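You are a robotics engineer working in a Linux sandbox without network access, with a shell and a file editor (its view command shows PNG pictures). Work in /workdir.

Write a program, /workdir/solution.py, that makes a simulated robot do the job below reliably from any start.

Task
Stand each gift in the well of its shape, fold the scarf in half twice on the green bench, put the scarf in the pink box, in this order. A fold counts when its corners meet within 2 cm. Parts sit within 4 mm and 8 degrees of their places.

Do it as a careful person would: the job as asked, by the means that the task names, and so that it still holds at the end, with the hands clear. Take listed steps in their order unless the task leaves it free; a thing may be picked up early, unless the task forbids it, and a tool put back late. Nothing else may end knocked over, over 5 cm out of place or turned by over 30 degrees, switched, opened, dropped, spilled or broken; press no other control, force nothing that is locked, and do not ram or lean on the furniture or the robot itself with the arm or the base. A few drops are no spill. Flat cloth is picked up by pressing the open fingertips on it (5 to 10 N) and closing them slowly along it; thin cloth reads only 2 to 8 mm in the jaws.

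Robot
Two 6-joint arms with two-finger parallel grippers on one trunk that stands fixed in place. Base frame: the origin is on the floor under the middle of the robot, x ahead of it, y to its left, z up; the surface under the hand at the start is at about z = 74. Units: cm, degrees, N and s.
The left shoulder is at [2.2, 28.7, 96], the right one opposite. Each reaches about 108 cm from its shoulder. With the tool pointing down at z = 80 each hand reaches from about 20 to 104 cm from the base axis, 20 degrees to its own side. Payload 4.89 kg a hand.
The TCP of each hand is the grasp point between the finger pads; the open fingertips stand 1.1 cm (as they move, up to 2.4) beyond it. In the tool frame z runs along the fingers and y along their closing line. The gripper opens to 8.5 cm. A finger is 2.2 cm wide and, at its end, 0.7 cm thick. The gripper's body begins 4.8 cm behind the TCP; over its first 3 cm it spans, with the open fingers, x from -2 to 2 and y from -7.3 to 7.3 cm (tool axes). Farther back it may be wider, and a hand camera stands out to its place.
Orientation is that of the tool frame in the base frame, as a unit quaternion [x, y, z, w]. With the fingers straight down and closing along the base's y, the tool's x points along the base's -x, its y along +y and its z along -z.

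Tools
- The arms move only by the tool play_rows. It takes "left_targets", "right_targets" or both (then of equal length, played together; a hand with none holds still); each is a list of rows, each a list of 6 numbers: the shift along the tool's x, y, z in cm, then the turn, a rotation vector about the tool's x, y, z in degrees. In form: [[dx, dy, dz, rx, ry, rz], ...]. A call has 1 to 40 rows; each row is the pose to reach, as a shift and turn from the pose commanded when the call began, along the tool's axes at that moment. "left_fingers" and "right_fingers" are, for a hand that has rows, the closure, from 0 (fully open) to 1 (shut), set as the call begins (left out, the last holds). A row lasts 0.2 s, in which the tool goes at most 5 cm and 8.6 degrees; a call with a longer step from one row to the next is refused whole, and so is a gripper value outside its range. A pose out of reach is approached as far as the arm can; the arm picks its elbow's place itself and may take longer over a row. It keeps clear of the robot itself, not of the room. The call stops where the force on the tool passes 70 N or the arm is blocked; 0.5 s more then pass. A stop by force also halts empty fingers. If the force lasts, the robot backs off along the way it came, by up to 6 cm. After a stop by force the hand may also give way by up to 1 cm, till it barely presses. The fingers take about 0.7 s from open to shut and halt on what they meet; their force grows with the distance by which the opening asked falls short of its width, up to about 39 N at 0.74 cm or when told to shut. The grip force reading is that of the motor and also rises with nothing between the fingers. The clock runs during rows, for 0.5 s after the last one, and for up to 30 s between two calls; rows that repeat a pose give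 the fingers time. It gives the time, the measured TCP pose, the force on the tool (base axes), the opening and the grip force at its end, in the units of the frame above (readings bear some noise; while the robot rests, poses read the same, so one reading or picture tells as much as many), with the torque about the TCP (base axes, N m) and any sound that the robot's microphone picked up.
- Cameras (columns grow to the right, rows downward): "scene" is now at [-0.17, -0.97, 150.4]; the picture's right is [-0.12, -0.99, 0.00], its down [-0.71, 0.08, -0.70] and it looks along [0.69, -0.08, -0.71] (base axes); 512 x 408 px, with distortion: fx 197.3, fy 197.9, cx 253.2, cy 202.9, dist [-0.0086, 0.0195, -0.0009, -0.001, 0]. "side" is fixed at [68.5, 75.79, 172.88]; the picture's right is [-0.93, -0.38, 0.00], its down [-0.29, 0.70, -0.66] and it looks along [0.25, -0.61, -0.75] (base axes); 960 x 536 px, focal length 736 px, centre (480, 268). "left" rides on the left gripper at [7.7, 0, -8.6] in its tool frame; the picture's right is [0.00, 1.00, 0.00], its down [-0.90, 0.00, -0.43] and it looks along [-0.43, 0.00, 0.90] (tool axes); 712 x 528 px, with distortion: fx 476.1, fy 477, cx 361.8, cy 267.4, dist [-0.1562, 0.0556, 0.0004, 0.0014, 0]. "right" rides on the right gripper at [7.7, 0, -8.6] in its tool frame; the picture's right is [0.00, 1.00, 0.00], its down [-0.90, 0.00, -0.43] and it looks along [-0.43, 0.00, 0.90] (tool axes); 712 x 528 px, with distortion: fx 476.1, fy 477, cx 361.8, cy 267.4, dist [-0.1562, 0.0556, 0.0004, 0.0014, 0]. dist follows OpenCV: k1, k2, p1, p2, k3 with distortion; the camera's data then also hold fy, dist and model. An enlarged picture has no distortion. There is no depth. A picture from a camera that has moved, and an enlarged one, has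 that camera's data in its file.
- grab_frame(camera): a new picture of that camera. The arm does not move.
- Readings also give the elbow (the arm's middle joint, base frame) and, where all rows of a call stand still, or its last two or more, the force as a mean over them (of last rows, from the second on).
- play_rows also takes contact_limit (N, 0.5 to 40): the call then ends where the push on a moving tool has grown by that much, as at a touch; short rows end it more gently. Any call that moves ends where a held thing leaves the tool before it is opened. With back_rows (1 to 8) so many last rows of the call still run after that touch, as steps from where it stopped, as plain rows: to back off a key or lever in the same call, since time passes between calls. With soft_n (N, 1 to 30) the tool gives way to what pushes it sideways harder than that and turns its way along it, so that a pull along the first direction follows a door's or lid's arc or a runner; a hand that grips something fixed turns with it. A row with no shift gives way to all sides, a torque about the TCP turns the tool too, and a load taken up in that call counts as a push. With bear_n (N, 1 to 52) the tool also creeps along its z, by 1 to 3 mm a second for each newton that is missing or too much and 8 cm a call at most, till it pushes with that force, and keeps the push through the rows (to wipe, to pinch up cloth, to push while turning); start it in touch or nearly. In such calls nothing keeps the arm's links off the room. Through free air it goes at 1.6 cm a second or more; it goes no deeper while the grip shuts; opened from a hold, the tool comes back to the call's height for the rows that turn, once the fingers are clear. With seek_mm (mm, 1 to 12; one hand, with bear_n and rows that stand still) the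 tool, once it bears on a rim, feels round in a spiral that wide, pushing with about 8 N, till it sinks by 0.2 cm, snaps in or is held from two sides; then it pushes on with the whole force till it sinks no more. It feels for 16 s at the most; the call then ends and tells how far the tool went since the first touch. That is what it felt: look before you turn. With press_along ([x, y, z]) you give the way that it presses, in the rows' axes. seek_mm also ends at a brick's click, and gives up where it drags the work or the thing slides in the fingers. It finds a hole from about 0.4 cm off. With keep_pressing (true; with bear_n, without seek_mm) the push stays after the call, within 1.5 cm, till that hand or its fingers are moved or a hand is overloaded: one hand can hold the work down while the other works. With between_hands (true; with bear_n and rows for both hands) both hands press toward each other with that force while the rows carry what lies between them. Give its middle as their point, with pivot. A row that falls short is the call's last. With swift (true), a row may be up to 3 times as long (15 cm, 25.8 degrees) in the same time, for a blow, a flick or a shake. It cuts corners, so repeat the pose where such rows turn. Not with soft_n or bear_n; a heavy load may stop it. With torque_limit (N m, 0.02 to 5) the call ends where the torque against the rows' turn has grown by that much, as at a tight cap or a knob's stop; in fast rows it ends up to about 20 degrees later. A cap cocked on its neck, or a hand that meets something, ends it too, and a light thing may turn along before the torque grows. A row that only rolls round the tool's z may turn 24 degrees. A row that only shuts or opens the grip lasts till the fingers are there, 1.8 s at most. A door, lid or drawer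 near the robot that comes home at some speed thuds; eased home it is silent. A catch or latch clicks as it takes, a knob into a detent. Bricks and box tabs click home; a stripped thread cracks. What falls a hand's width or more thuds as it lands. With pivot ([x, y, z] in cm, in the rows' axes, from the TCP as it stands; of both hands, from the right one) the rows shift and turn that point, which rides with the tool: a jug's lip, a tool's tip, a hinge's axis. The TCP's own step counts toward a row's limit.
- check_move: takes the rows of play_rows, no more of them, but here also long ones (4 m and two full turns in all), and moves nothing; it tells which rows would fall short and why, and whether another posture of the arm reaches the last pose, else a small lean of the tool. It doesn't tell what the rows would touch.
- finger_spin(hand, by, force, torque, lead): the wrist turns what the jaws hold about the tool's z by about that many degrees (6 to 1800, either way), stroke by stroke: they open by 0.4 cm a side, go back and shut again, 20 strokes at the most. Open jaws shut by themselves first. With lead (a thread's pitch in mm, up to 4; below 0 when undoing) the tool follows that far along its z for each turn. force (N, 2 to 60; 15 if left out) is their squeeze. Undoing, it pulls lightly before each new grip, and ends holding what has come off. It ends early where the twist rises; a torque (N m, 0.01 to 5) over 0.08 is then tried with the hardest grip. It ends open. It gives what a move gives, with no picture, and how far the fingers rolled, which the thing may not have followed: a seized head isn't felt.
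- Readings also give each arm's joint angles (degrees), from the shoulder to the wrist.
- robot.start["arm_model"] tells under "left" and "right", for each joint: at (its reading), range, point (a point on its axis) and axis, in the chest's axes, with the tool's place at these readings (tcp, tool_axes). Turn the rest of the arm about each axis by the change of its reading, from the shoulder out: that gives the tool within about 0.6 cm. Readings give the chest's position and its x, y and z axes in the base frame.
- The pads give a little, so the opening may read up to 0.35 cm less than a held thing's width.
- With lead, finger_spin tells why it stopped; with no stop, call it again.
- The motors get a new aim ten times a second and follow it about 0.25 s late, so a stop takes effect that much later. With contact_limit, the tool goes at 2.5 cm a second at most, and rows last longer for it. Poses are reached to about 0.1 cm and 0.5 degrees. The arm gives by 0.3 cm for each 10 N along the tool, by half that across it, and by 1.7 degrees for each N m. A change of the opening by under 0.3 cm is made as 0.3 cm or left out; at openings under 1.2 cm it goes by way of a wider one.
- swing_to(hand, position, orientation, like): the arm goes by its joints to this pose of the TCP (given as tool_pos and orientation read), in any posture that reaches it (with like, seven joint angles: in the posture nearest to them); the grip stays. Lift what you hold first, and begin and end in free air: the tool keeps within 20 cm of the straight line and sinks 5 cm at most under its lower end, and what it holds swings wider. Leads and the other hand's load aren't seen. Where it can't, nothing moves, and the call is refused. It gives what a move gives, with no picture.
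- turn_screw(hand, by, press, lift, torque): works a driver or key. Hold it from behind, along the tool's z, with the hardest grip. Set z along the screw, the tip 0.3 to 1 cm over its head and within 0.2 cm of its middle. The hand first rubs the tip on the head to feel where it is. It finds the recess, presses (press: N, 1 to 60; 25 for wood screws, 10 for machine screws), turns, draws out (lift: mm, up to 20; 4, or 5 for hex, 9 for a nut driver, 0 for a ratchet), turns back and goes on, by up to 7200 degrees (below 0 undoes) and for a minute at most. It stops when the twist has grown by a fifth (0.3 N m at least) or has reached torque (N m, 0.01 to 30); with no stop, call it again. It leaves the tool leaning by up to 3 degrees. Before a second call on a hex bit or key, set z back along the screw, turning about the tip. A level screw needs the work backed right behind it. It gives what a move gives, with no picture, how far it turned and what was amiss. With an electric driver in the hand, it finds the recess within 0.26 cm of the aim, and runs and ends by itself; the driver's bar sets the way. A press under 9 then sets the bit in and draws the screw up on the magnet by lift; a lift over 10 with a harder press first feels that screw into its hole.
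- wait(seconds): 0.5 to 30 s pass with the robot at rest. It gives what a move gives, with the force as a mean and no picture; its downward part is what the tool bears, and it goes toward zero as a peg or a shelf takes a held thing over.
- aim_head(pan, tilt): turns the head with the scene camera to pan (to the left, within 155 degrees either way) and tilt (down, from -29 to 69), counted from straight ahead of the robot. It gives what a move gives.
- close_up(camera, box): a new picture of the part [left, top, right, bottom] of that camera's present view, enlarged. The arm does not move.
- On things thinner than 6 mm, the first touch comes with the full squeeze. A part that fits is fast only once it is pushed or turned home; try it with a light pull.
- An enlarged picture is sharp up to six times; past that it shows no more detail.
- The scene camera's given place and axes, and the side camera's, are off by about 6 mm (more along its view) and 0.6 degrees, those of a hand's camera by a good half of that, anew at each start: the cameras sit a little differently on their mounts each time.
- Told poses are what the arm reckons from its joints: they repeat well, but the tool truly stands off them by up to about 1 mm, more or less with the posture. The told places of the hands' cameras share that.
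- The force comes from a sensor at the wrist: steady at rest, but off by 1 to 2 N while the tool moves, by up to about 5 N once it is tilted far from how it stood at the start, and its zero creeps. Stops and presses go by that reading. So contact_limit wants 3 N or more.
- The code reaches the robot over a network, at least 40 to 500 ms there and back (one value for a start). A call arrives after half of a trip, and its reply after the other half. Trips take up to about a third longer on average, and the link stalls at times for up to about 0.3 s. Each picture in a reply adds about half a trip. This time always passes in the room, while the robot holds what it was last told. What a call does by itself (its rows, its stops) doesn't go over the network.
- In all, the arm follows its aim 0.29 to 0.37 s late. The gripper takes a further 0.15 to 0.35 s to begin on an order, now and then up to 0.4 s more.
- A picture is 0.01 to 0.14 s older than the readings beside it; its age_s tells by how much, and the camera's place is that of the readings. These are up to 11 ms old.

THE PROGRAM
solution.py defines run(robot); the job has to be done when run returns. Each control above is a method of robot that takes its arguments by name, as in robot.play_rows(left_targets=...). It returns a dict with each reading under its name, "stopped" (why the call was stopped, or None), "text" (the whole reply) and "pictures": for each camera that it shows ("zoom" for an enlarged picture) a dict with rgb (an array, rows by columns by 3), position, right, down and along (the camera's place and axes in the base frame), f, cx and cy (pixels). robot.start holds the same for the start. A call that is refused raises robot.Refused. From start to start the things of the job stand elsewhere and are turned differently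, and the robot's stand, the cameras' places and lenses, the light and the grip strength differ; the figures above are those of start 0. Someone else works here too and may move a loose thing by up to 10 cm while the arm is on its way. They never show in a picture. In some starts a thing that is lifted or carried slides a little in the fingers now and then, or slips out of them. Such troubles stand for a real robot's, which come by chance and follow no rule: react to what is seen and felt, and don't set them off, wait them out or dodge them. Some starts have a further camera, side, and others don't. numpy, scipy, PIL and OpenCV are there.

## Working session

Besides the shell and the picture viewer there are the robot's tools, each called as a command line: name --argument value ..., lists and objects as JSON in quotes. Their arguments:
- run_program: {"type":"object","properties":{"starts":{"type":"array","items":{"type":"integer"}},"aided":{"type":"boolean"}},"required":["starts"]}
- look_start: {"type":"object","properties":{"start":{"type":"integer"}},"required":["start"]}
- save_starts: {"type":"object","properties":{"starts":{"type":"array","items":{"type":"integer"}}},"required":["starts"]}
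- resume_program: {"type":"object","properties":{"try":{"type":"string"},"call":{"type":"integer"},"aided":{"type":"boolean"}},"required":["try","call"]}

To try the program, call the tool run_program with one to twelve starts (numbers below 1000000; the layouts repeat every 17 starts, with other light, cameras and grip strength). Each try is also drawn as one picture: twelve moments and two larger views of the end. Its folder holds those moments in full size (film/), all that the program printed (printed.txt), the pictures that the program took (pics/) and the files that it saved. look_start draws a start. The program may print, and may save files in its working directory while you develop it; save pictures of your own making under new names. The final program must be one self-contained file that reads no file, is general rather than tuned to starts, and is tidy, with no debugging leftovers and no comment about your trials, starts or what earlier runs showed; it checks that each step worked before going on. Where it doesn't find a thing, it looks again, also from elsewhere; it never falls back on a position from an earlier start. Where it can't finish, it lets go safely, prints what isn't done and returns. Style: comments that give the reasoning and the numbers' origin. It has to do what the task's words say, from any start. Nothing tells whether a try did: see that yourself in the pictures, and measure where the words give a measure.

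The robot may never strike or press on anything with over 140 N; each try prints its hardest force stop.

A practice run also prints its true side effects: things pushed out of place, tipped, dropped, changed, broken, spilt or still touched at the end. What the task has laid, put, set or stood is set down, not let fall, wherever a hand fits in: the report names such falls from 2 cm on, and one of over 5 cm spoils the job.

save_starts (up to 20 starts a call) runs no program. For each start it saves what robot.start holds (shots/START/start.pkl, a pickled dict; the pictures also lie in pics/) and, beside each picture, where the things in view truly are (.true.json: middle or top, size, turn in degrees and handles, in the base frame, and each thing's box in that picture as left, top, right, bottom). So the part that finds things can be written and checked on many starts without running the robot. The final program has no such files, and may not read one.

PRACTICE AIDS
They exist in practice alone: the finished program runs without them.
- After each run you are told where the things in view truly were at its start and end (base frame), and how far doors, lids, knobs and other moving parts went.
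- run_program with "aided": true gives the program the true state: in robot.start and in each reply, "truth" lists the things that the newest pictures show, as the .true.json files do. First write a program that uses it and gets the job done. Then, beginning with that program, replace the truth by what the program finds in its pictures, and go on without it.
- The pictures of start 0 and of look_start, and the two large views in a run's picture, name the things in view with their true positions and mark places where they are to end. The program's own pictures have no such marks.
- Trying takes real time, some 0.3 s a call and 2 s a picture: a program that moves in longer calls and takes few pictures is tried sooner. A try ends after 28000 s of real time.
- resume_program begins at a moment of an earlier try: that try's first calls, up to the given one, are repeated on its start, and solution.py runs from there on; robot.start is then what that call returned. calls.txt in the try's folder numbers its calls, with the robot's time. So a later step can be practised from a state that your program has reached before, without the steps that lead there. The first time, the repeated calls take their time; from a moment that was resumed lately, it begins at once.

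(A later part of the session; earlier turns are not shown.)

```bash
cd /workdir && cat src/f_scarf.py
```

```text
# ---------------------------------------------------------------- steps 2 and 3: the scarf
# A pinch from above gathers the cloth and crumples its corners. So the hem to be lifted is first slid out over the
# bench's front edge, where the jaws can take it flat, by its two faces.
# Poses are in the bench's frame: its origin is on that edge, x leads in over the bench, y to the left.

BOTH = ("left", "right")
SCARF = 36.0            # its side, measured in pictures
OVERHANG = 2.4          # so much of it stands out over the edge; it droops by 0.7 cm then, and hangs down from 4 cm on
WORK_Y = 22.5           # turned about its middle, the folded scarf sweeps 20 cm round it and has to clear the box
PRESS = 7.5             # each hand's push on the cloth that it slides: within the 5 to 10 N, as the reading is 2 N off
CELL = 0.15             # of the plan views


class Piece:
    """The scarf as it lies: the smallest rectangle round it, and its two near corners."""

    def __init__(self, points):
        (x, y), sides, angle = cv2.minAreaRect(points[:, :2].astype(np.float32))
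        sides = np.add(sides, CELL)             # the points are the middles of cells
        self.depth, self.width = sides if abs(wrap(angle, 180)) < 45 else sides[::-1]
        self.pose = Pose([x, y, 0], turn("z", wrap(angle, 90)))
        # Ripples bend the hems, so each corner is taken from the 4 cm of hem on either side of it.
        local = self.pose.inv().apply(points)
        self.corners = {}
        for hand, side in SIDE.items():
            inward = np.c_[local[:, 0] + self.depth / 2, self.width / 2 - side * local[:, 1]]
            x, y = (np.median([inward[np.abs(inward[:, 1 - axis] - at) < 0.3, axis].min(initial=9) for at in (1.8, 2.6, 3.4)])
                    for axis in (0, 1))
            self.corners[hand] = self.pose.apply([x - CELL / 2 - self.depth / 2, side * (self.width / 2 - y + CELL / 2), 0])
        across = self.corners["left"] - self.corners["right"]
        self.hem = Pose(self.corners["right"] + across / 2, turn("z", -np.degrees(np.arctan2(across[0], across[1]))))

    def measures(self, depth, width):
        """Corners that miss each other by 2 cm make a fold 1 cm too deep, or 2 cm too wide."""
        return abs(self.depth - depth) < 1.2 and abs(self.width - width) < 2.0


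def jaws_ahead(hand, pitch, toe=0.0):
    """One finger over the other, pitched up from straight down; the camera is outside, the tips toed in."""
    return turn("y", -pitch) * turn("x", -SIDE[hand] * toe) * fingers_down(-90 * SIDE[hand])


def pressing(x, y, yaw, lean=0.0):
    """The open fingertips on the cloth at this place."""
    return tips_at([x, y, 0], fingers_down(yaw, lean), FULL_OPENING)


def largest_patch(mask):
    count, labels, stats, _ = cv2.connectedComponentsWithStats(mask.astype(np.uint8))
    return labels == 1 + stats[1:, cv2.CC_STAT_AREA].argmax() if count > 1 else np.zeros(mask.shape, bool)


def border(grid, inside, shown):
    """The straight line on which `inside` begins, going down the grid's rows: a point and a direction, or None."""
    rows, columns = inside.argmax(0), np.arange(inside.shape[1])
    clear = (rows > 0) & shown[rows - 1, columns]
    if clear.sum() > len(columns) / 2:
        slope, first = theilslopes(rows[clear] - 0.5, columns[clear], method="joint")[:2]
        down, across = grid[1, 0] - grid[0, 0], grid[0, 1] - grid[0, 0]
        if np.median(np.abs(first + slope * columns - rows + 0.5)[clear]) * np.linalg.norm(down) < 0.2:
            return grid[0, 0] + first * down, unit(across + slope * down)
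    return None


def frame_on(line, y):
    """The frame with its y axis on this line and its origin at this y."""
    point, way = line
    return Pose(point + way * (y - point[1]) / way[1], turn("z", -np.degrees(np.arctan(way[0] / way[1]))))


class ScarfFolder:
    def __init__(self, station):
        self.station, self.arms = station, station.arms
        self.frame = self.find_edge()

    # ---- looking

    def plan_tints(self, view, grid):
        """The tints at these points against the bench's, and which of the points the picture shows."""
        pixels = view.project(grid)
        tints = tint(sample(view.tones, pixels)) - self.station.bench_tint(view)
        return cv2.GaussianBlur(tints.astype(np.float32), (0, 0), 1), view.shows(pixels) & (pixels[..., 1] < FINGER_ROW)

    def blue_at(self, view, grid):
        """Which of these points of the bench's frame have the scarf's tint, and which the picture shows."""
        tints, shown = self.plan_tints(view, self.frame.apply(grid.reshape(-1, 3)).reshape(grid.shape))
        return shown & (tints[..., 1] > 0.42), shown        # its border and ground have 0.8, white and pink under 0.3

    def find_edge(self):
        """The bench's frame: on the line where the green ends before the box, abreast of the box's left wall."""
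        box = self.station.box
        y = box.apply([0, BOX_SIZE[1] / 2, 0])[1]
        for ahead in (-20, -28, -14):
            place = box.p + [ahead, 8, 0]
            grid = plan_grid(place + [-5, 0, 0], (12, 16), CELL)
            tints, shown = self.plan_tints(self.station.look_at(place, 36, 0), grid)
            line = border(grid, largest_patch(shown & (np.linalg.norm(tints, axis=-1) < 0.13)), shown)
            if line:
                note("edge", frame_on(line, y).p[0] + CELL / 2, y, line[1][0] / line[1][1])
                return frame_on(line, y)
        raise Trouble("the bench's front edge was not found")

    def far_corner(self, expected):
        """From over the half-made fold: the far right corner, as a frame with its y axis along the far hem."""
        view = self.station.look()
        grids = (plan_grid(expected + [0, 7.5, 0], (4, 6), CELL / 3)[::-1],
                 plan_grid(expected + [-4.5, 0, 0], (2.5, 3.5), CELL / 3).swapaxes(0, 1))
        hem, side = (border(grid, *self.blue_at(view, grid)) for grid in grids)
        note("  far corner", expected, hem and frame_on(hem, expected[1]).p, hem and frame_on(hem, 0).yaw, side and side[0][1] + side[1][1] * (expected[0] - side[0][0]) / side[1][0])
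        if not (hem and side):
            return Pose(expected)
        return frame_on(hem, side[0][1] + side[1][1] * (expected[0] - side[0][0]) / side[1][0])

    def measure(self, near, height=0.1):
        """Looks at the scarf, from more places if need be, till all of its outline has been seen."""
        self.station.park("left")
        grid = plan_grid(np.array([30.0, 10.0, height]), (37.5, 45), CELL)
        box = self.frame.inv() * self.station.box
        known = grid[..., 1] < box.apply([0, INSERT_EDGE - 1, 0])[1]        # the gifts' colours are kept out
        blue = np.zeros(known.shape, bool)
        elsewhere = [np.array([x, y, 0.0]) for x, y in ((15, 25), (40, 25), (10, -10), (45, -10))]
        for _ in range(5):
            seen_blue, shown = self.blue_at(self.station.look_at(self.frame.apply(near + np.array([5, -5, 0])), 46, 24), grid)
            blue |= seen_blue & ~known
            known |= shown
            patch = cv2.morphologyEx(blue.astype(np.uint8), cv2.MORPH_OPEN, np.ones((3, 3)))
            patch = largest_patch(cv2.morphologyEx(patch, cv2.MORPH_CLOSE, np.ones((11, 11))))   # bridges the stripe
            unseen = (cv2.dilate(patch.astype(np.uint8), np.ones((7, 7))) > 0) & ~known
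            if patch.sum() * CELL ** 2 < 40:
                near = elsewhere.pop(0) if elsewhere else near
            elif unseen.any():
                near = np.median(grid[unseen], 0)
            else:
                piece = Piece(grid[patch])
                note("  piece", piece.pose.p[:2], round(piece.pose.yaw, 1), round(piece.depth, 2), round(piece.width, 2), "near", piece.corners["left"][:2], piece.corners["right"][:2], "views", _ + 1)
                peek(self, "true", False)
                return piece
        raise Trouble("the scarf was not found")

    # ---- sliding it over the bench

    def on_bench(self, paths):
        return {hand: [self.frame * pose for pose in path] for hand, path in paths.items()}

    def close_in(self, goals, opening):
        """Brings the hands to these poses, each from its own side, so that the arms keep clear of each other."""
        for hand in sorted(goals, reverse=True):        # the right hand first: it is still over the scarf, looking
            self.station.travel(hand, goals[hand] + [0, 10 * SIDE[hand], 0], opening)
        self.arms.go({hand: [goal] * 2 for hand, goal in goals.items()})

    def hands_off(self, hands=BOTH):
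        """Lifts the hands and parts them again."""
        shifts = {hand: ([0, 0, 3], [-1, 3 * SIDE[hand], 8], [-3, 10 * SIDE[hand], 11]) for hand in hands}
        self.arms.go({hand: [self.arms.pose(hand) + shift for shift in shifts[hand]] for hand in hands}, step=3)

    def slide(self, grips, way, spread=0.0):
        """Presses the open fingertips on the scarf and takes it along `way`, a list of its poses.

        `grips` are the hands' poses in the scarf's own frame; `spread` moves them apart to draw it smooth.
        """
        self.close_in({hand: self.frame * way[0] * grip + 5 * UP for hand, grip in grips.items()}, FULL_OPENING)
        self.arms.go(self.on_bench({hand: [way[0] * grip + 1.6 * UP] * 2 for hand, grip in grips.items()}), step=3)
        paths = {}
        for hand, grip in grips.items():
            self.arms.touch(hand, 3.0)
            grip = grip.at_height(self.arms.pose(hand).p[2] - self.frame.p[2])
            # The first three rows stand still while the push builds up.
            paths[hand] = [way[0] * grip] * 3 + [pose * (grip + [0, SIDE[hand] * spread, 0]) for pose in way[1:]]
        stopped = self.arms.move(self.on_bench(paths), step=1.5, bear_n=PRESS)
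        note("  slid", stopped, [(self.arms.now[h + "_wrist_force"], self.arms.pose(h).p - (self.frame * paths[h][-1]).p) for h in paths])
        self.hands_off()

    def line_up(self, piece, grips, spread=0.0):
        """Slides the scarf till its near corners stand out over the edge. Returns how it lies then.

        `grips(outward)` gives the hands' poses from the middle of the near hem.
        """
        goal = Pose([-OVERHANG, WORK_Y, 0])
        for attempt in range(5):
            if all(abs(corner[0] + OVERHANG) < 0.5 for corner in piece.corners.values()) and abs(piece.hem.p[1] - WORK_Y) < 2:
                if attempt or not spread:
                    return piece
            self.slide(grips(piece.hem.p[0] > -OVERHANG - 1), [piece.hem, goal], spread)
            piece = self.measure(goal.p + [piece.depth / 2, 0, 0])
        raise Trouble("the scarf could not be lined up with the bench's edge")

    def quarter_turn(self, piece, grips, xs):
        """Turns the piece clockwise till its right side hangs over the edge; its middle passes through `xs` meanwhile."""
        shares = np.linspace(0, 1, 11)
        xs = np.interp(shares, np.linspace(0, 1, len(xs) + 2), [piece.pose.p[0], *xs, piece.width / 2 - OVERHANG])
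        ys = np.interp(shares, [0, 0.3], [piece.pose.p[1], WORK_Y])
        self.slide(grips, [Pose([x, y, 0], turn("z", piece.pose.yaw * (1 - share) - 90 * share))
                           for x, y, share in zip(xs, ys, shares)])
        turned = {hand: Pose([piece.width / 2, 0, 0], turn("z", -90)) * grip for hand, grip in grips.items()}
        return self.measure(np.array([piece.width / 2, WORK_Y, 0])), lambda outward: turned

    # ---- lifting it

    def take_hem(self, spots, rotation):
        """Shuts each hand on the overhanging cloth, its fingertips at its (x, y). Tells whether all caught it.

        `rotation(hand, pitch)` is how the hand is turned; at over 56 degrees the left wrist may meet the trunk.
        """
        def at(out, z, pitch=56, limit=-0.1):
            return {hand: self.frame * tips_at([min(x - out, limit), y, z], rotation(hand, pitch)) for hand, (x, y) in spots.items()}

        def through(*stations):
            return {hand: [poses[hand] for poses in stations] for hand in spots}

        self.close_in(at(1, 14, 25), 7.25)
        self.arms.go(through(at(0.5, 3, 49), at(0.5, 3, 49)))
        # Closing, the lower finger would meet the drooping hem end on and tuck it under. So it first goes below it,
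        # close to the bench, and lifts it level; then the hand draws back by as much as that finger still comes forward.
        under, lifted, shut = at(-3, -0.6), at(-0.55, 0.6), at(0, 0.4)
        self.arms.go(through(at(0, -0.6), at(0, -0.6), under, under), step=1.5)
        self.arms.move(through(*[under] * 4), opening=2.5)
        peek(self, "under")
        self.arms.move(through(lifted, lifted), step=0.5)
        peek(self, "lifted")
        self.arms.move(through(*[shut] * 5), opening=0.0)
        note("  hem", [(self.arms.opening(h), self.arms.now[h + "_wrist_force"], self.arms.pose(h).p - shut[h].p) for h in spots])
        peek(self, "gripped")
        if all(0.06 < self.arms.opening(hand) < 1.0 for hand in spots):         # cloth reads 0.15, nothing 0
            return True
        self.arms.set_jaws(spots, 7.25)
        self.arms.go(through(at(0.5, 3, 49), at(1, 14, 25)))
        self.hands_off(spots)
        return False

    def bring_to_grip(self, piece, grips, spread, spots, rotation):
        """Lines the piece up and takes its hem at `spots(piece)`; where the jaws miss it, looks and tries again."""
        for _ in range(3):
            piece = self.line_up(piece, grips, spread)
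            if self.take_hem(spots(piece), rotation):
                return spots(piece)
            piece = self.measure(piece.pose.p)
        raise Trouble("the jaws did not catch the scarf's hem")

    def fold(self, piece, grips, spread, bite, toe, short):
        """Lays the near corners on the far ones.

        `bite` is how much of them goes into the jaws, `short` how far before the far corners the jaws let go.
        """
        def inside_corners(piece):
            return {hand: (x + bite, y - 1.6 * SIDE[hand]) for hand, (x, y, _) in piece.corners.items()}

        spots = self.bring_to_grip(piece, grips, spread, inside_corners, lambda hand, pitch: jaws_ahead(hand, pitch, toe))
        side = spots["right"][1] - 1.6

        def follow(origin, way, step):
            paths = {hand: [origin * tips_at([x, spots[hand][1] - side, z], jaws_ahead(hand, pitch, toe)) for x, z, pitch in way]
                     for hand in BOTH}
            self.arms.go(self.on_bench(paths), step=step)

        # Drawn out taut, the scarf slides toward the robot till its middle lies some 2.3 cm in from the edge.
        out = (-12.5, 6.5, 18)          # x, z and pitch
        follow(Pose([0, side, 0]), [(-3.2, 1.2, 42), out, out], 1.5)
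        far = Pose([SCARF - bite - np.hypot(*out[:2]) - 0.25, side, 0])         # the last is its sag
        # The way over leaves the cloth 3 cm of slack, so that the crease lags behind its place till the last stroke.
        follow(far + [-SCARF / 2, 0, 0], [(-13.3, 8, 18), (-9.1, 11.6, 18), (-3.8, 13.5, 18), (2, 13.5, 16), (2, 13.5, 16)], 2)
        far = self.far_corner(far.p + 0.1 * UP).at_height(0)
        peek(self, "top", False)
        # Held closer to the bench, the corners would be bent round the fingertips and stay curled. From here the last
        # 4 cm of cloth lean over and lie down flat, as far beyond the fingertips as these are high.
        end = (-short, 3.1, -8)
        follow(far, [(-11.6, 11.7, 5), (-7.6, 9, 0), (-5, 6, -5), (-1 - short, 4.2, -8), end, end], 2)
        peek(self, "over")
        self.arms.move({hand: [self.arms.pose(hand)] * 4 for hand in BOTH}, opening=FULL_OPENING)
        self.hands_off()
        return self.measure(np.array([11, WORK_Y, 0]))

    # ---- the three steps

    def first_fold(self):
        def grips(outward):         # cloth that is pushed ahead of the fingers ripples, so they hold its leading side
            return {hand: pressing(4.5 if outward else SCARF - 4.5, 11.5 * SIDE[hand], 0) for hand in BOTH}

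        piece = self.fold(self.measure(np.array([18.0, 25.0, 0.0])), grips, spread=0.45, bite=1.2, toe=0, short=2.25)
        if not piece.measures(SCARF / 2, SCARF):
            raise Trouble("the corners of the first fold do not meet")
        return piece

    def second_fold(self, piece):
        # Each hand has a fingertip near the open corners, where the lower layer would else lag behind and pucker.
        ends = {"left": pressing(3.3, 11, -45), "right": pressing(2.2, -14, 90)}
        piece, grips = self.quarter_turn(piece, ends, (16.3, 18.4, 18.8, 18.0))
        piece = self.fold(piece, grips, spread=0, bite=1.35, toe=15, short=2.8)
        if not piece.measures(SCARF / 2, SCARF / 2):
            raise Trouble("the corners of the second fold do not meet")
        return piece

    def pack(self, piece):
        """Takes all four layers near their open corner and lays the scarf in the box, far corner first."""
        grips = {"left": tips_at([0, 6.0, 0], turn("x", -22) * fingers_down(-75), FULL_OPENING), "right": pressing(0, -4.4, 90, 22)}
        piece, grips = self.quarter_turn(piece, grips, (11.8, 10.6, 9.0))
        note("TURNED", self.arms.now["clock"], REC.n)
        self.station.follow_box()
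        start = self.bring_to_grip(piece, grips, 0, lambda piece: {"right": (-0.3, piece.corners["right"][1] + 3.2)},
                                   lambda hand, pitch: jaws_ahead("left", pitch))["right"]
        start = np.array([*start, 0.4])

        # Hanging from there, the scarf runs away from the fingers at 32 degrees to its side. It is bent about the
        # level line across that way, so that it neither twists nor fans out.
        def hung(point, bend, yaw=0):
            bent = Rotation.from_rotvec(bend * heading(32 + 90), degrees=True) * jaws_ahead("left", 90)
            return tips_at(point, turn("z", yaw) * bent)

        lift = [hung(start + along * heading(32) + up * UP, bend)
                for along, up, bend in ((0.5, 4, 40), (4.5, 12, 70), (7, 19, 85), (7, 24, 85))]
        self.arms.go(self.on_bench({"right": lift}), step=2)
        peek(self, "hang")
        box, end = self.station.box, COMPARTMENT + [4.3, -6.5, 0]
        lay = [box * hung(end + along * heading(32 + 90) + up * UP, bend, 90)
               for along, up, bend in ((28, 24, 85), (26, 20, 85), (19, 16, 80), (12, 10, 75), (5, 5.2, 70))]
        last = [box * tips_at(end + shift, turn("z", 90) * jaws_ahead("left", pitch))
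                for shift, pitch in (([0, 0, 2.4], 22), ([0, -1.5, 6], 20), ([0, -2, 14], 10))]
        self.arms.go({"right": lay[:2]}, step=2.5, swing=6)
        self.arms.go({"right": lay[2:] + last[:1]}, step=1.5)
        peek(self, "laid")
        self.arms.move({"right": last[:1] * 4}, opening=5)
        self.arms.go({"right": last[1:]}, step=2)
        piece = self.measure(self.frame.inv().apply(box.apply(COMPARTMENT)), BOX_FLOOR + 0.3)
        outline = (box.inv() * self.frame * piece.pose).apply(along_outline(rectangle(piece.depth, piece.width), 0, 2)[0])
        note("  in box", np.abs(outline - COMPARTMENT).max(0))
        if np.abs(outline - COMPARTMENT).max() > BOX_SIZE[0] / 2 or not piece.measures(SCARF / 2, SCARF / 2):
            raise Trouble("the scarf does not lie folded inside the box")
```

```bash
cd /workdir && cat src/b_box.py src/c_gifts.py src/c2_stray.py src/d_station.py
```

```text
# ---------------------------------------------------------------- the pink box
# Its frame stands on the bench under its middle, with y along its length, away from the wells.
# All sizes were measured in pictures from several sides.

BOX_SIZE = (24.5, 36.7)
BOX_RIM, BOX_FLOOR, INSERT_TOP, WELL_FLOOR = 3.0, 0.4, 2.2, 1.2     # heights over the bench
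INSERT_EDGE = -6.0                                                  # the insert fills the box up to this y
INSERT = np.array([0.0, -12.0, INSERT_TOP])                         # its middle
COMPARTMENT = np.array([0.0, 6.0, BOX_FLOOR])                       # middle of the rest, 24 cm square
WELLS = {   # middle and rim; each rim stands 1.2 mm off its gift
    "locket box": ((-8.7, -9.36), oval(3.04, 4.44)),
    "scarf ring": ((-2.9, -9.36), oval(2.44, 2.44)),
    "pill box": ((2.9, -9.36), oval(3.44, 3.44)),
    "ring box": ((8.7, -9.36), rectangle(3.84, 3.84)),
    "brooch box": ((-5.8, -14.76), oval(4.27, 4.27, 6)),
    "lipstick case": ((0.0, -14.76), rectangle(2.34, 2.34)),
    "scent bottle": ((5.8, -14.76), rectangle(2.04, 4.04)),
}
BENCH_GREEN, BOX_PINK, INSERT_CREAM, WELL_SHADE = (80, 110, 85), (210, 170, 170), (190, 178, 155), (125, 116, 100)


def brightness_and_tint(tones):
    """Tints count double: unlike brightness, they do not change in the shade of an arm."""
    mean = tones.mean(-1, keepdims=True)
    return (0.5 * mean + 2.0 * (tones - mean)).astype(np.float32)


def box_drawing(pitch):
    """The box from above, with a strip of bench round it."""
    grid = plan_grid(np.zeros(3), np.array(BOX_SIZE) / 2 + 2.5, pitch)
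    drawing = np.full(grid.shape, BENCH_GREEN, np.uint8)

    def paint(outline, colour):
        corners = (outline - grid[0, 0, :2])[:, ::-1] / pitch
        cv2.fillPoly(drawing, [np.int32(corners * 16)], colour, cv2.LINE_AA, 4)

    paint(rectangle(*BOX_SIZE), BOX_PINK)
    paint(rectangle(23.8, 12.0) + INSERT[:2], INSERT_CREAM)
    for middle, rim in WELLS.values():
        paint(rim + middle, WELL_SHADE)
    return brightness_and_tint(np.log(drawing + 8.0))


def match_box(view, middle, half, pitch, yaws):
    """Slides and turns the drawing over the picture. Returns the best pose and its correlation."""
    drawing = box_drawing(pitch)
    tones = brightness_and_tint(view.tones)
    level = plan_grid(np.zeros(3), np.add(half, np.array(drawing.shape[:2]) * pitch / 2), pitch)
    best = (-1.0, None)
    for yaw in yaws:
        grid = turn("z", yaw).apply(level.reshape(-1, 3)).reshape(level.shape) + middle
        scores = cv2.matchTemplate(sample(tones, view.project(grid + INSERT_TOP * UP)), drawing, cv2.TM_CCOEFF_NORMED)
        _, score, _, (column, row) = cv2.minMaxLoc(scores)
        if score > best[0]:
            best = (score, Pose(grid[row + len(drawing) // 2, column + drawing.shape[1] // 2], turn("z", yaw)))
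    return best[1], best[0]


def fit_wells(pictures, box, mount, names, calibrate=False):
    """Lays the rims of these wells on the pictures' edges.

    With `calibrate` the camera's mount is fitted as well, which takes views from several sides.
    Returns the box, the mount and the share of the rims that was found in its place.
    """
    rims = [along_outline(WELLS[name][1] + WELLS[name][0], INSERT_TOP, 0.3) for name in names]
    points, along = (np.vstack(part) for part in zip(*rims))

    def unpack(x):
        return Pose(box.p + [x[0], x[1], 0], turn("z", x[2]) * box.r), x[3:] if calibrate else mount

    def misses(x):
        pose, guess = unpack(x)
        off = [((View(picture, guess).project(pose.apply(points)) - found) * normals).sum(1)[clear]
               for picture, (found, normals, clear) in zip(pictures, edges)]
        return np.concatenate(off + [x * 0.5])      # a weak pull to the told values fixes what no view shows

    x = np.r_[0.0, 0.0, 0.0, mount if calibrate else []]
    for reach in (0.7, 0.45, 0.25, 0.12, 0.08):
        pose, guess = unpack(x)
        edges = []
        for view in (View(picture, guess) for picture in pictures):
            pixels, normals = edge_normals(view, pose.apply(points), pose.r.apply(along))
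            scale = view.focal[0] / np.linalg.norm(pose.apply(points).mean(0) - view.origin)
            # Seen from above these normals point into the well, which is darker than the insert's top.
            found, step = strongest_step(view, pixels, normals, max(2, round(reach * scale)), lambda d: -d.mean(-1))
            edges.append((found, normals, step > 0.025))
        fit = least_squares(misses, x, loss="cauchy", f_scale=max(0.5, 4 * reach))
        x = fit.x
    return (*unpack(x), (np.abs(fit.fun[:-len(x)]) < 1.2).sum() / (len(points) * len(pictures)))


# ---------------------------------------------------------------- the gifts

class Gift:
    """A prism with bevelled ends. Its frame is in the middle of its foot, turned as it stands in its well."""

    def __init__(self, name, colour, outline, size, body, bevel, period, grips, mark, grip_height=1.2, circle=None):
        self.name, self.tint, self.period = name, np.array(colour), period
        self.grips, self.mark, self.grip_height = grips, mark, grip_height
        self.height = circle[1] if circle else body
        levels = [(0.1, 0.0), (0.0, 0.15), (0.0, body - bevel), (bevel, body)]
        self.rings = np.array([[[x, y, z] for x, y in outline(*np.subtract(size, 2 * inset))] for inset, z in levels])
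        self.circle = np.c_[oval(circle[0], circle[0]), [circle[1]] * 16] if circle else np.zeros((0, 3))
        self.hull = np.vstack([along_outline(outline(*size), z, 0.4)[0] for z in (0.0, body / 2, body)] + [self.circle])
        self.middle = np.array([0.0, 0.0, body / 2])

    def in_well(self):
        """The part of it that shows over the insert."""
        part = copy.copy(self)
        part.rings = np.maximum(self.rings, [-np.inf, -np.inf, INSERT_TOP - WELL_FLOOR])
        return part

    def edges(self, pose, view):
        """Points on the edges that this view shows, and the edges' directions."""
        corners = pose.apply(self.rings.reshape(-1, 3))
        contour = corners[cv2.convexHull(view.project(corners).astype(np.float32), returnPoints=False)[:, 0]]
        shoulder, up = pose.apply(self.rings[2]), pose.r.apply(UP)
        lines = [np.stack([loop, np.roll(loop, -1, 0)], 1) for loop in (contour, shoulder, pose.apply(self.circle))]
        facing = (np.cross(lines[1][:, 1] - shoulder, up) * (view.origin - shoulder)).sum(1) > 0
        lines = np.vstack([lines[0], lines[1][facing], lines[2][:len(lines[2]) * int(up @ (view.origin - pose.p) > 0)]])
        steps = lines[:, 1] - lines[:, 0]
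        ends = np.cumsum(np.linalg.norm(np.cross(steps, unit(view.origin - pose.p)), axis=1))
        place = np.interp((np.arange(70) + 0.5) / 70 * ends[-1], np.r_[0, ends], np.arange(len(ends) + 1))
        line = place.astype(int)
        return lines[line, 0] + steps[line] * (place - line)[:, None], unit(steps[line])


WHITE = np.array([0.17, 0.14])     # tints are taken against the bench's
FINGER_ROW = 340                    # from this row down, the fingers stand in a hand's picture
ANY_WAY = range(0, 180, 15)
# period: the turn after which it looks the same; grips: (width, directions in which the jaws may close);
# mark: height and width of the seam, band or cap that tells its top from its foot.
GIFTS = [
    Gift("ring box", (1.1, 0.2), lambda x, y: rectangle(x, y, 0.3), (3.6, 3.6), 3.0, 0.25, 90, [(3.6, (0, 90))], (2.0, 0.25)),
    Gift("pill box", (0.25, -0.1), oval, (3.2, 3.2), 2.4, 0.15, 0, [(3.2, ANY_WAY)], (1.6, 0.25)),
    Gift("scarf ring", (0.15, 0.1), oval, (2.2, 2.2), 2.4, 0.05, 0, [(2.2, ANY_WAY)], None, circle=(1.36, 2.4)),
    Gift("locket box", (-0.15, 0.9), oval, (2.8, 4.2), 2.6, 0.35, 180, [(2.8, (0,)), (4.2, (90,))], (1.75, 0.25)),
    Gift("brooch box", (-0.65, -0.3), lambda x, y: oval(x, y, 6), (4.0, 4.0), 2.7, 0.3, 60, [(3.46, (0, 60, 120))], (1.8, 0.25)),
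    Gift("scent bottle", (0.8, 0.3), lambda x, y: rectangle(x, y, 0.3), (1.8, 3.8), 3.25, 0.25, 180,
         [(1.8, (0,)), (3.8, (90,))], (3.8, 0.9), circle=(1.1, 4.3)),
    Gift("lipstick case", (0.1, 0.05), lambda x, y: rectangle(x, y, 0.15), (2.1, 2.1), 6.4, 0.1, 90, [(2.1, (0, 90))],
         (2.6, 0.75), grip_height=3.3),
]


def edge_support(view, points, along, shifts, slack):
    """For each shift of these edges: how much of them lies on steps in tone that run their way, from 0 to 1."""
    normals = edge_normals(view, points, along)[1]
    normals *= max(1.3, slack * view.focal[0] / np.linalg.norm(points[0] - view.origin))
    pixels = view.project(points + shifts[:, None])
    across, lengthwise = (np.linalg.norm(sample(view.tones, pixels + way) - sample(view.tones, pixels - way), axis=-1)
                          for way in (normals, normals[:, ::-1] * [1, -1]))
    support = np.maximum(across - lengthwise, 0) / (across + lengthwise + 0.1)      # 0.1 is well over the grain
    return (support * view.shows(pixels)).mean(1)


def fit_gift(view, gift, pose, ways, axis, swing):
    """Searches from coarse to fine for the pose in which the gift's edges lie best on the picture's.

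    It is shifted by up to each of `ways` and turned by up to `swing` about `axis`. Returns the pose and its support.
    """
    ways, turn_step = np.array(ways, float), 10.0
    count = max(2, round(np.linalg.norm(ways, axis=1).max() / 0.15))
    for _ in range(3):
        shifts = np.array(list(itertools.product(np.linspace(-1, 1, 2 * count + 1), repeat=len(ways)))) @ ways
        middle, best = pose.apply(gift.middle), (-1.0, None)
        for angle in np.arange(-round(swing / turn_step), round(swing / turn_step) + 1) * turn_step:
            turned = Pose(middle, Rotation.from_rotvec(angle * np.array(axis), degrees=True) * pose.r) * Pose(-gift.middle)
            support = edge_support(view, *gift.edges(turned, view), shifts, 0.6 * np.linalg.norm(ways, axis=1).max() / count)
            if support.max() > best[0]:
                best = (support.max(), turned + shifts[support.argmax()])
        pose, ways, count = best[1], ways / count, 3
        swing, turn_step = min(swing, turn_step * 0.67), turn_step / 3
    return pose, best[0]


def tint(tones):
    return tones[..., [0, 2]] - tones[..., [1]]


def tint_error(view, gift, pose, bench_tint):
    """How far the gift's tint is from its own, which glare may wash out by two thirds toward that of white."""
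    outline = view.project(pose.apply(gift.hull))
    inside = outline.mean(0) + np.multiply.outer([0.5, 0.8], outline - outline.mean(0))
    seen = np.median(tint(sample(view.tones, inside)).reshape(-1, 2), 0) - bench_tint
    return min(np.linalg.norm(seen - WHITE - share * (gift.tint - WHITE)) for share in np.linspace(0.33, 1, 9))


def odd_spots(view, grid):
    """The places of a plan grid, 0.25 cm fine, where something of a gift's size stands out from its surroundings."""
    pixels = view.project(grid)
    looks = sample(brightness_and_tint(view.tones), pixels)
    looks = np.clip((looks - np.median(looks, (0, 1))) * 50 + 128, 0, 255).astype(np.uint8)
    odd = np.linalg.norm(looks.astype(np.float32) - cv2.medianBlur(looks, 45), axis=-1) / 50
    odd = cv2.GaussianBlur(np.minimum(odd, 0.5), (0, 0), 3.5)
    peaks = (odd == cv2.dilate(odd, np.ones((15, 15)))) & (odd > 0.15)
    return grid[peaks & view.shows(pixels, 15) & (pixels[..., 1] < FINGER_ROW)]


def hand_clearance(pose, opening, points):
    """The least distance from the gripper and its camera to these points."""
    local = pose.inv().apply(points)
    behind = tip_length(opening) - local[:, 2]
    half_x = np.interp(behind, [0, 3.5, 5, 7.2, 9, 14], [1.1, 1.2, 1.5, 2.0, 3.8, 5.0])
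    half_y = opening / 2 + np.interp(behind, [0, 1.3, 3.7, 5.5, 9], [0.8, 1.0, 2.2, 3.2, 3.4])
    gaps = np.c_[np.abs(local[:, 0]) - half_x, np.abs(local[:, 1]) - half_y, -behind]
    camera = np.linalg.norm(local - CAMERA, axis=1) - 2.3
    return np.minimum(np.linalg.norm(np.maximum(gaps, 0), axis=1), camera).min()


# ---------------------------------------------------------------- a gift that has fallen and may lie any way

def colours_of(view, gift, pose):
    """Some 300 colours from inside the gift's outline."""
    outline = view.project(pose.apply(gift.hull))
    inside = np.zeros(view.tones.shape[:2], np.uint8)
    cv2.fillConvexPoly(inside, cv2.convexHull(np.int32(0.85 * outline + 0.15 * outline.mean(0))), 1)
    colours = brightness_and_tint(view.tones)[inside > 0]
    return colours[::max(1, len(colours) // 300)]


def likeness(view, colours):
    """For each pixel, from 0 to 1: how much nearer its colour is to these than to what is common in the picture."""
    looks = brightness_and_tint(view.tones)[::3, ::3]
    flat = looks.reshape(-1, 3)
    own, common = cKDTree(colours).query(flat, [15])[0], cKDTree(flat[::17]).query(flat, [50])[0]
    return cv2.resize((common / (common + own + 1e-6)).reshape(looks.shape[:2]).astype(np.float32), tuple(view.size))


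def best_blob(views, colours, grid):
    """The point of a grid in space that looks most like the middle of a thing with these colours, and how much."""
    score = 0
    for view in views:
        pixels = view.project(grid)
        likely = sample(cv2.GaussianBlur(likeness(view, colours), (0, 0), 15), pixels)      # 15 pixels are 0.8 cm
        score = score + likely * (view.shows(pixels) & (pixels[..., 1] < FINGER_ROW + 60)) / len(views)
    return grid[score.argmax()], score.max()


def cube(half, count):
    return np.array(list(itertools.product(np.linspace(-half, half, count), repeat=3)))


def mark_contrast(views, gift, pose):
    """How much the gift's seam, band or cap stands out from what is over and under it."""
    z, half = gift.mark
    points, along = along_outline(gift.circle[:, :2] if z > gift.rings[3, 0, 2] else gift.rings[1, :, :2], z, 0.2)
    normals, points, up = pose.r.apply(np.cross(along, UP)), pose.apply(points), pose.r.apply(UP)
    total = 0.0
    for view in views:
        facing = points[(normals * unit(view.origin - points)).sum(1) > 0.3]
        if len(facing):
            heights = np.add.outer(np.linspace(-0.25, 0.25, 11), [-half, 0, half])         # the pose is that uncertain
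            under, on, over = np.moveaxis(sample(view.tones, view.project(facing + heights[..., None, None] * up)), 1, 0)
            total += np.sqrt(np.maximum(((on - under) * (on - over)).sum(-1), 0)).sum(1).max()
    return total


def fit_stray(views, gift, middle):
    """Fits all six freedoms of the gift to the edges in several pictures. Returns the pose and its support."""
    def rated(point, rotation, shifts, slack):
        pose = Pose(point, rotation) * Pose(-gift.middle)
        support = np.mean([edge_support(view, *gift.edges(pose, view), shifts, slack) for view in views], 0)
        return support.max(), point + shifts[support.argmax()], rotation

    def refined(fit, angle):
        for turns in np.eye(3):
            rotations = (Rotation.from_rotvec(share * angle * turns, degrees=True) * fit[2] for share in (0, -1, 1))
            fit = max((rated(fit[1], r, cube(angle / 45, 3), angle / 50) for r in rotations), key=lambda fit: fit[0])
        return fit

    # Either way up it has nearly the same outline, so its axis is tried over half a sphere, in steps of 20 degrees.
    fits = [rated(middle, Rotation.from_euler("ZYZ", [way, tilt, roll], degrees=True), cube(0.9, 5), 0.3)
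            for tilt in (0, 20, 40, 60, 80) for way in np.linspace(0, 360, 1 + tilt // 5, endpoint=False)
            for roll in range(0, max(gift.period, 1), 22)]
    for keep, angle in ((16, 14), (10, 10), (6, 7), (4, 5), (3, 3), (2, 2)):
        fits = [refined(fit, angle) for fit in sorted(fits, key=lambda fit: -fit[0])[:keep]]
    support, point, rotation = max(fits, key=lambda fit: fit[0])
    poses = [Pose(point, rotation * turn("x", flip)) * Pose(-gift.middle) for flip in (0, 180)]
    if not gift.mark:
        return min(poses, key=lambda pose: pose.tilt), support
    note("  marks", [round(float(mark_contrast(views, gift, pose)), 1) for pose in poses])
    return max(poses, key=lambda pose: mark_contrast(views, gift, pose)), support


# ---------------------------------------------------------------- the bench

class Station:
    """The robot at its bench. All measuring is done with the right hand's camera, calibrated on the box."""

    def __init__(self, robot):
        self.robot, self.arms = robot, Arms(robot)
        self.camera_in_hand = self.arms.pose("right").inv() * View(robot.start["pictures"]["right"]).told
        self.mount = np.zeros(6)
        self.level = 74.0           # the bench's height as told, until it has been touched
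        self.box = None

    def look(self):
        return View(self.robot.grab_frame(camera="right")["pictures"]["right"], self.mount)

    def hand_in(self, view):
        """The right hand's pose at the moment of this picture."""
        return view.told * self.camera_in_hand.inv()

    def travel(self, hand, goal, opening=None):
        """Takes an empty hand there, over the tops of all things: the tallest stands 7.6 cm high, in its well."""
        here = self.arms.pose(hand)
        safe = self.level + 8.6 + tip_length(0)
        if here.p[2] < safe - 0.3:
            self.arms.go({hand: [here.at_height(safe)] * 2}, step=3)
        self.arms.go({hand: [goal.at_height(max(goal.p[2], safe))] + [goal] * 3}, opening=opening)

    def look_at(self, point, height, slant):
        """A picture with this point in its middle; where the arm is too short, from nearer its shoulder."""
        inward = np.sign(-42 - point[1])        # the right arm stands at y = -42
        for more, aside in ((0, 0), (8, 0), (8, 8), (16, 8), (16, 16), (24, 16), (32, 20)):
            slopes = np.tan(np.radians([min(slant + more, 55), aside]))
            pose = camera_at(point + height * np.array([-slopes[0], inward * slopes[1], 1]), 0, min(slant + more, 55))
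            if self.arms.reaches("right", [pose]):
                self.travel("right", pose, FULL_OPENING)
                return self.look()
        raise Trouble(f"there is no view of {np.round(point)}")

    def look_round(self, point):
        """Pictures of this point from near, from the left, the front and the right."""
        views = []
        for yaw in (-65, 0, 65):
            for less in (0, 15, 30):        # the nearer to the front, the less the arm has to stretch
                way = yaw - np.sign(yaw) * less
                pose = camera_at(point + 24 * UP - (11 + less / 5) * heading(way), way, 32 + less / 3)
                if self.arms.reaches("right", [pose]):
                    self.travel("right", pose, FULL_OPENING)
                    views.append(self.look())
                    break
        if len(views) < 2:
            raise Trouble(f"there are no near views of {np.round(point)}")
        return views

    def park(self, hand):
        self.travel(hand, Pose([48, 48 * SIDE[hand], self.level + 28], fingers_down()), FULL_OPENING)

    def clear_hands(self):
        """Lays down on the bench what the hands still hold, and parks them."""
        holding = [hand for hand in SIDE if self.arms.grips_gift(hand) or self.arms.opening(hand) < 1.0]
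        if holding:
            inner = self.box.p[0] - 19          # the bench begins 26 cm before the box's middle
            over = {hand: self.arms.pose(hand) + [max(0, inner - self.arms.pose(hand).p[0]), 0, 2] for hand in holding}
            self.arms.move({hand: [pose] for hand, pose in over.items()}, step=1.5)
            self.arms.move({hand: [pose.at_height(self.level + 3.5)] for hand, pose in over.items()}, step=0.5, contact_limit=4)
            self.arms.set_jaws(holding, FULL_OPENING)
        for hand in SIDE:
            self.park(hand)

    def spot_box(self):
        """Finds the box to about 2 cm with the head's camera, and looks round if it is not in the first picture."""
        picture = self.robot.start["pictures"]["scene"]
        for pan in (0, -30, 30, None):
            box, match = match_box(View(picture), [85, 0, self.level], (45, 60), 1.0, range(0, 360, 8))
            if match > 0.5:
                return box
            if pan is not None:
                self.park("left")
                self.park("right")
                self.robot.aim_head(pan=pan, tilt=45)
                picture = self.robot.grab_frame(camera="scene")["pictures"]["scene"]
        raise Trouble("the pink box was not found")

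    def sight_box(self, near):
        """Finds the box to a few millimetres with the hand's camera. Returns it and the picture."""
        for height, reach in ((36, 12), (44, 20)):
            view = self.look_at(near.apply([-3, -6, 0]), height, 8)
            box, match = match_box(view, near.p, (reach, reach), 0.4, near.yaw + np.arange(-24, 25, 2))
            if match > 0.45:
                return box, view
        raise Trouble("the hand's camera does not show the pink box")

    def survey(self):
        """Feels for the bench's height, then fits the box and the camera's mount to views of the wells from three sides."""
        box = self.spot_box()
        self.park("left")
        box, view = self.sight_box(box)
        self.travel("right", tips_at(box.apply(COMPARTMENT + [-5, 0, 1.5]), fingers_down(), FULL_OPENING))
        self.arms.touch("right", 3.5)
        self.level = self.arms.pose("right").p[2] - tip_length(FULL_OPENING) - BOX_FLOOR
        box, pictures = box.at_height(self.level), [view.picture]
        for yaw, place in ((90, [-1, -15.5, 15]), (0, [-5, -12, 15]), (-90, [-4, -8.5, 15])):
            self.travel("right", Pose(box.apply(place), fingers_down(yaw)))
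            pictures.append(self.look().picture)
        self.box, self.mount, found = fit_wells(pictures, box, self.mount, list(WELLS), calibrate=True)
        note("cal", self.box.p, self.box.yaw, self.mount, found, self.level)
        if found < 0.5:
            raise Trouble("the wells were not made out")

    def follow_box(self):
        """Fits the box anew if it is no longer where it was."""
        box = self.sight_box(self.box)[0]
        note("  box", box.p - self.box.p, box.yaw - self.box.yaw)
        if np.linalg.norm(box.p - self.box.p) > 1.0 or abs(wrap(box.yaw - self.box.yaw)) > 3:
            pictures = [view.picture for view in self.look_round(box.apply(INSERT))]
            self.box = fit_wells(pictures, box, self.mount, list(WELLS))[0]

    def ground(self, points):
        """The height of the bench, the box's floor or the insert's top under these points."""
        local = self.box.inv().apply(points)
        inside = (np.abs(local[..., :2]) < np.array(BOX_SIZE) / 2).all(-1)
        return self.level + inside * np.where(local[..., 1] < INSERT_EDGE, INSERT_TOP, BOX_FLOOR)

    def bench_tint(self, view):
        """The bench's tint in this picture: the commonest one among the greenish."""
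        tints = tint(view.tones[:FINGER_ROW:4, ::4]).reshape(-1, 2)
        green = tints[tints.sum(1) <= np.percentile(tints.sum(1), 30)]
        return np.median(green, 0)
```

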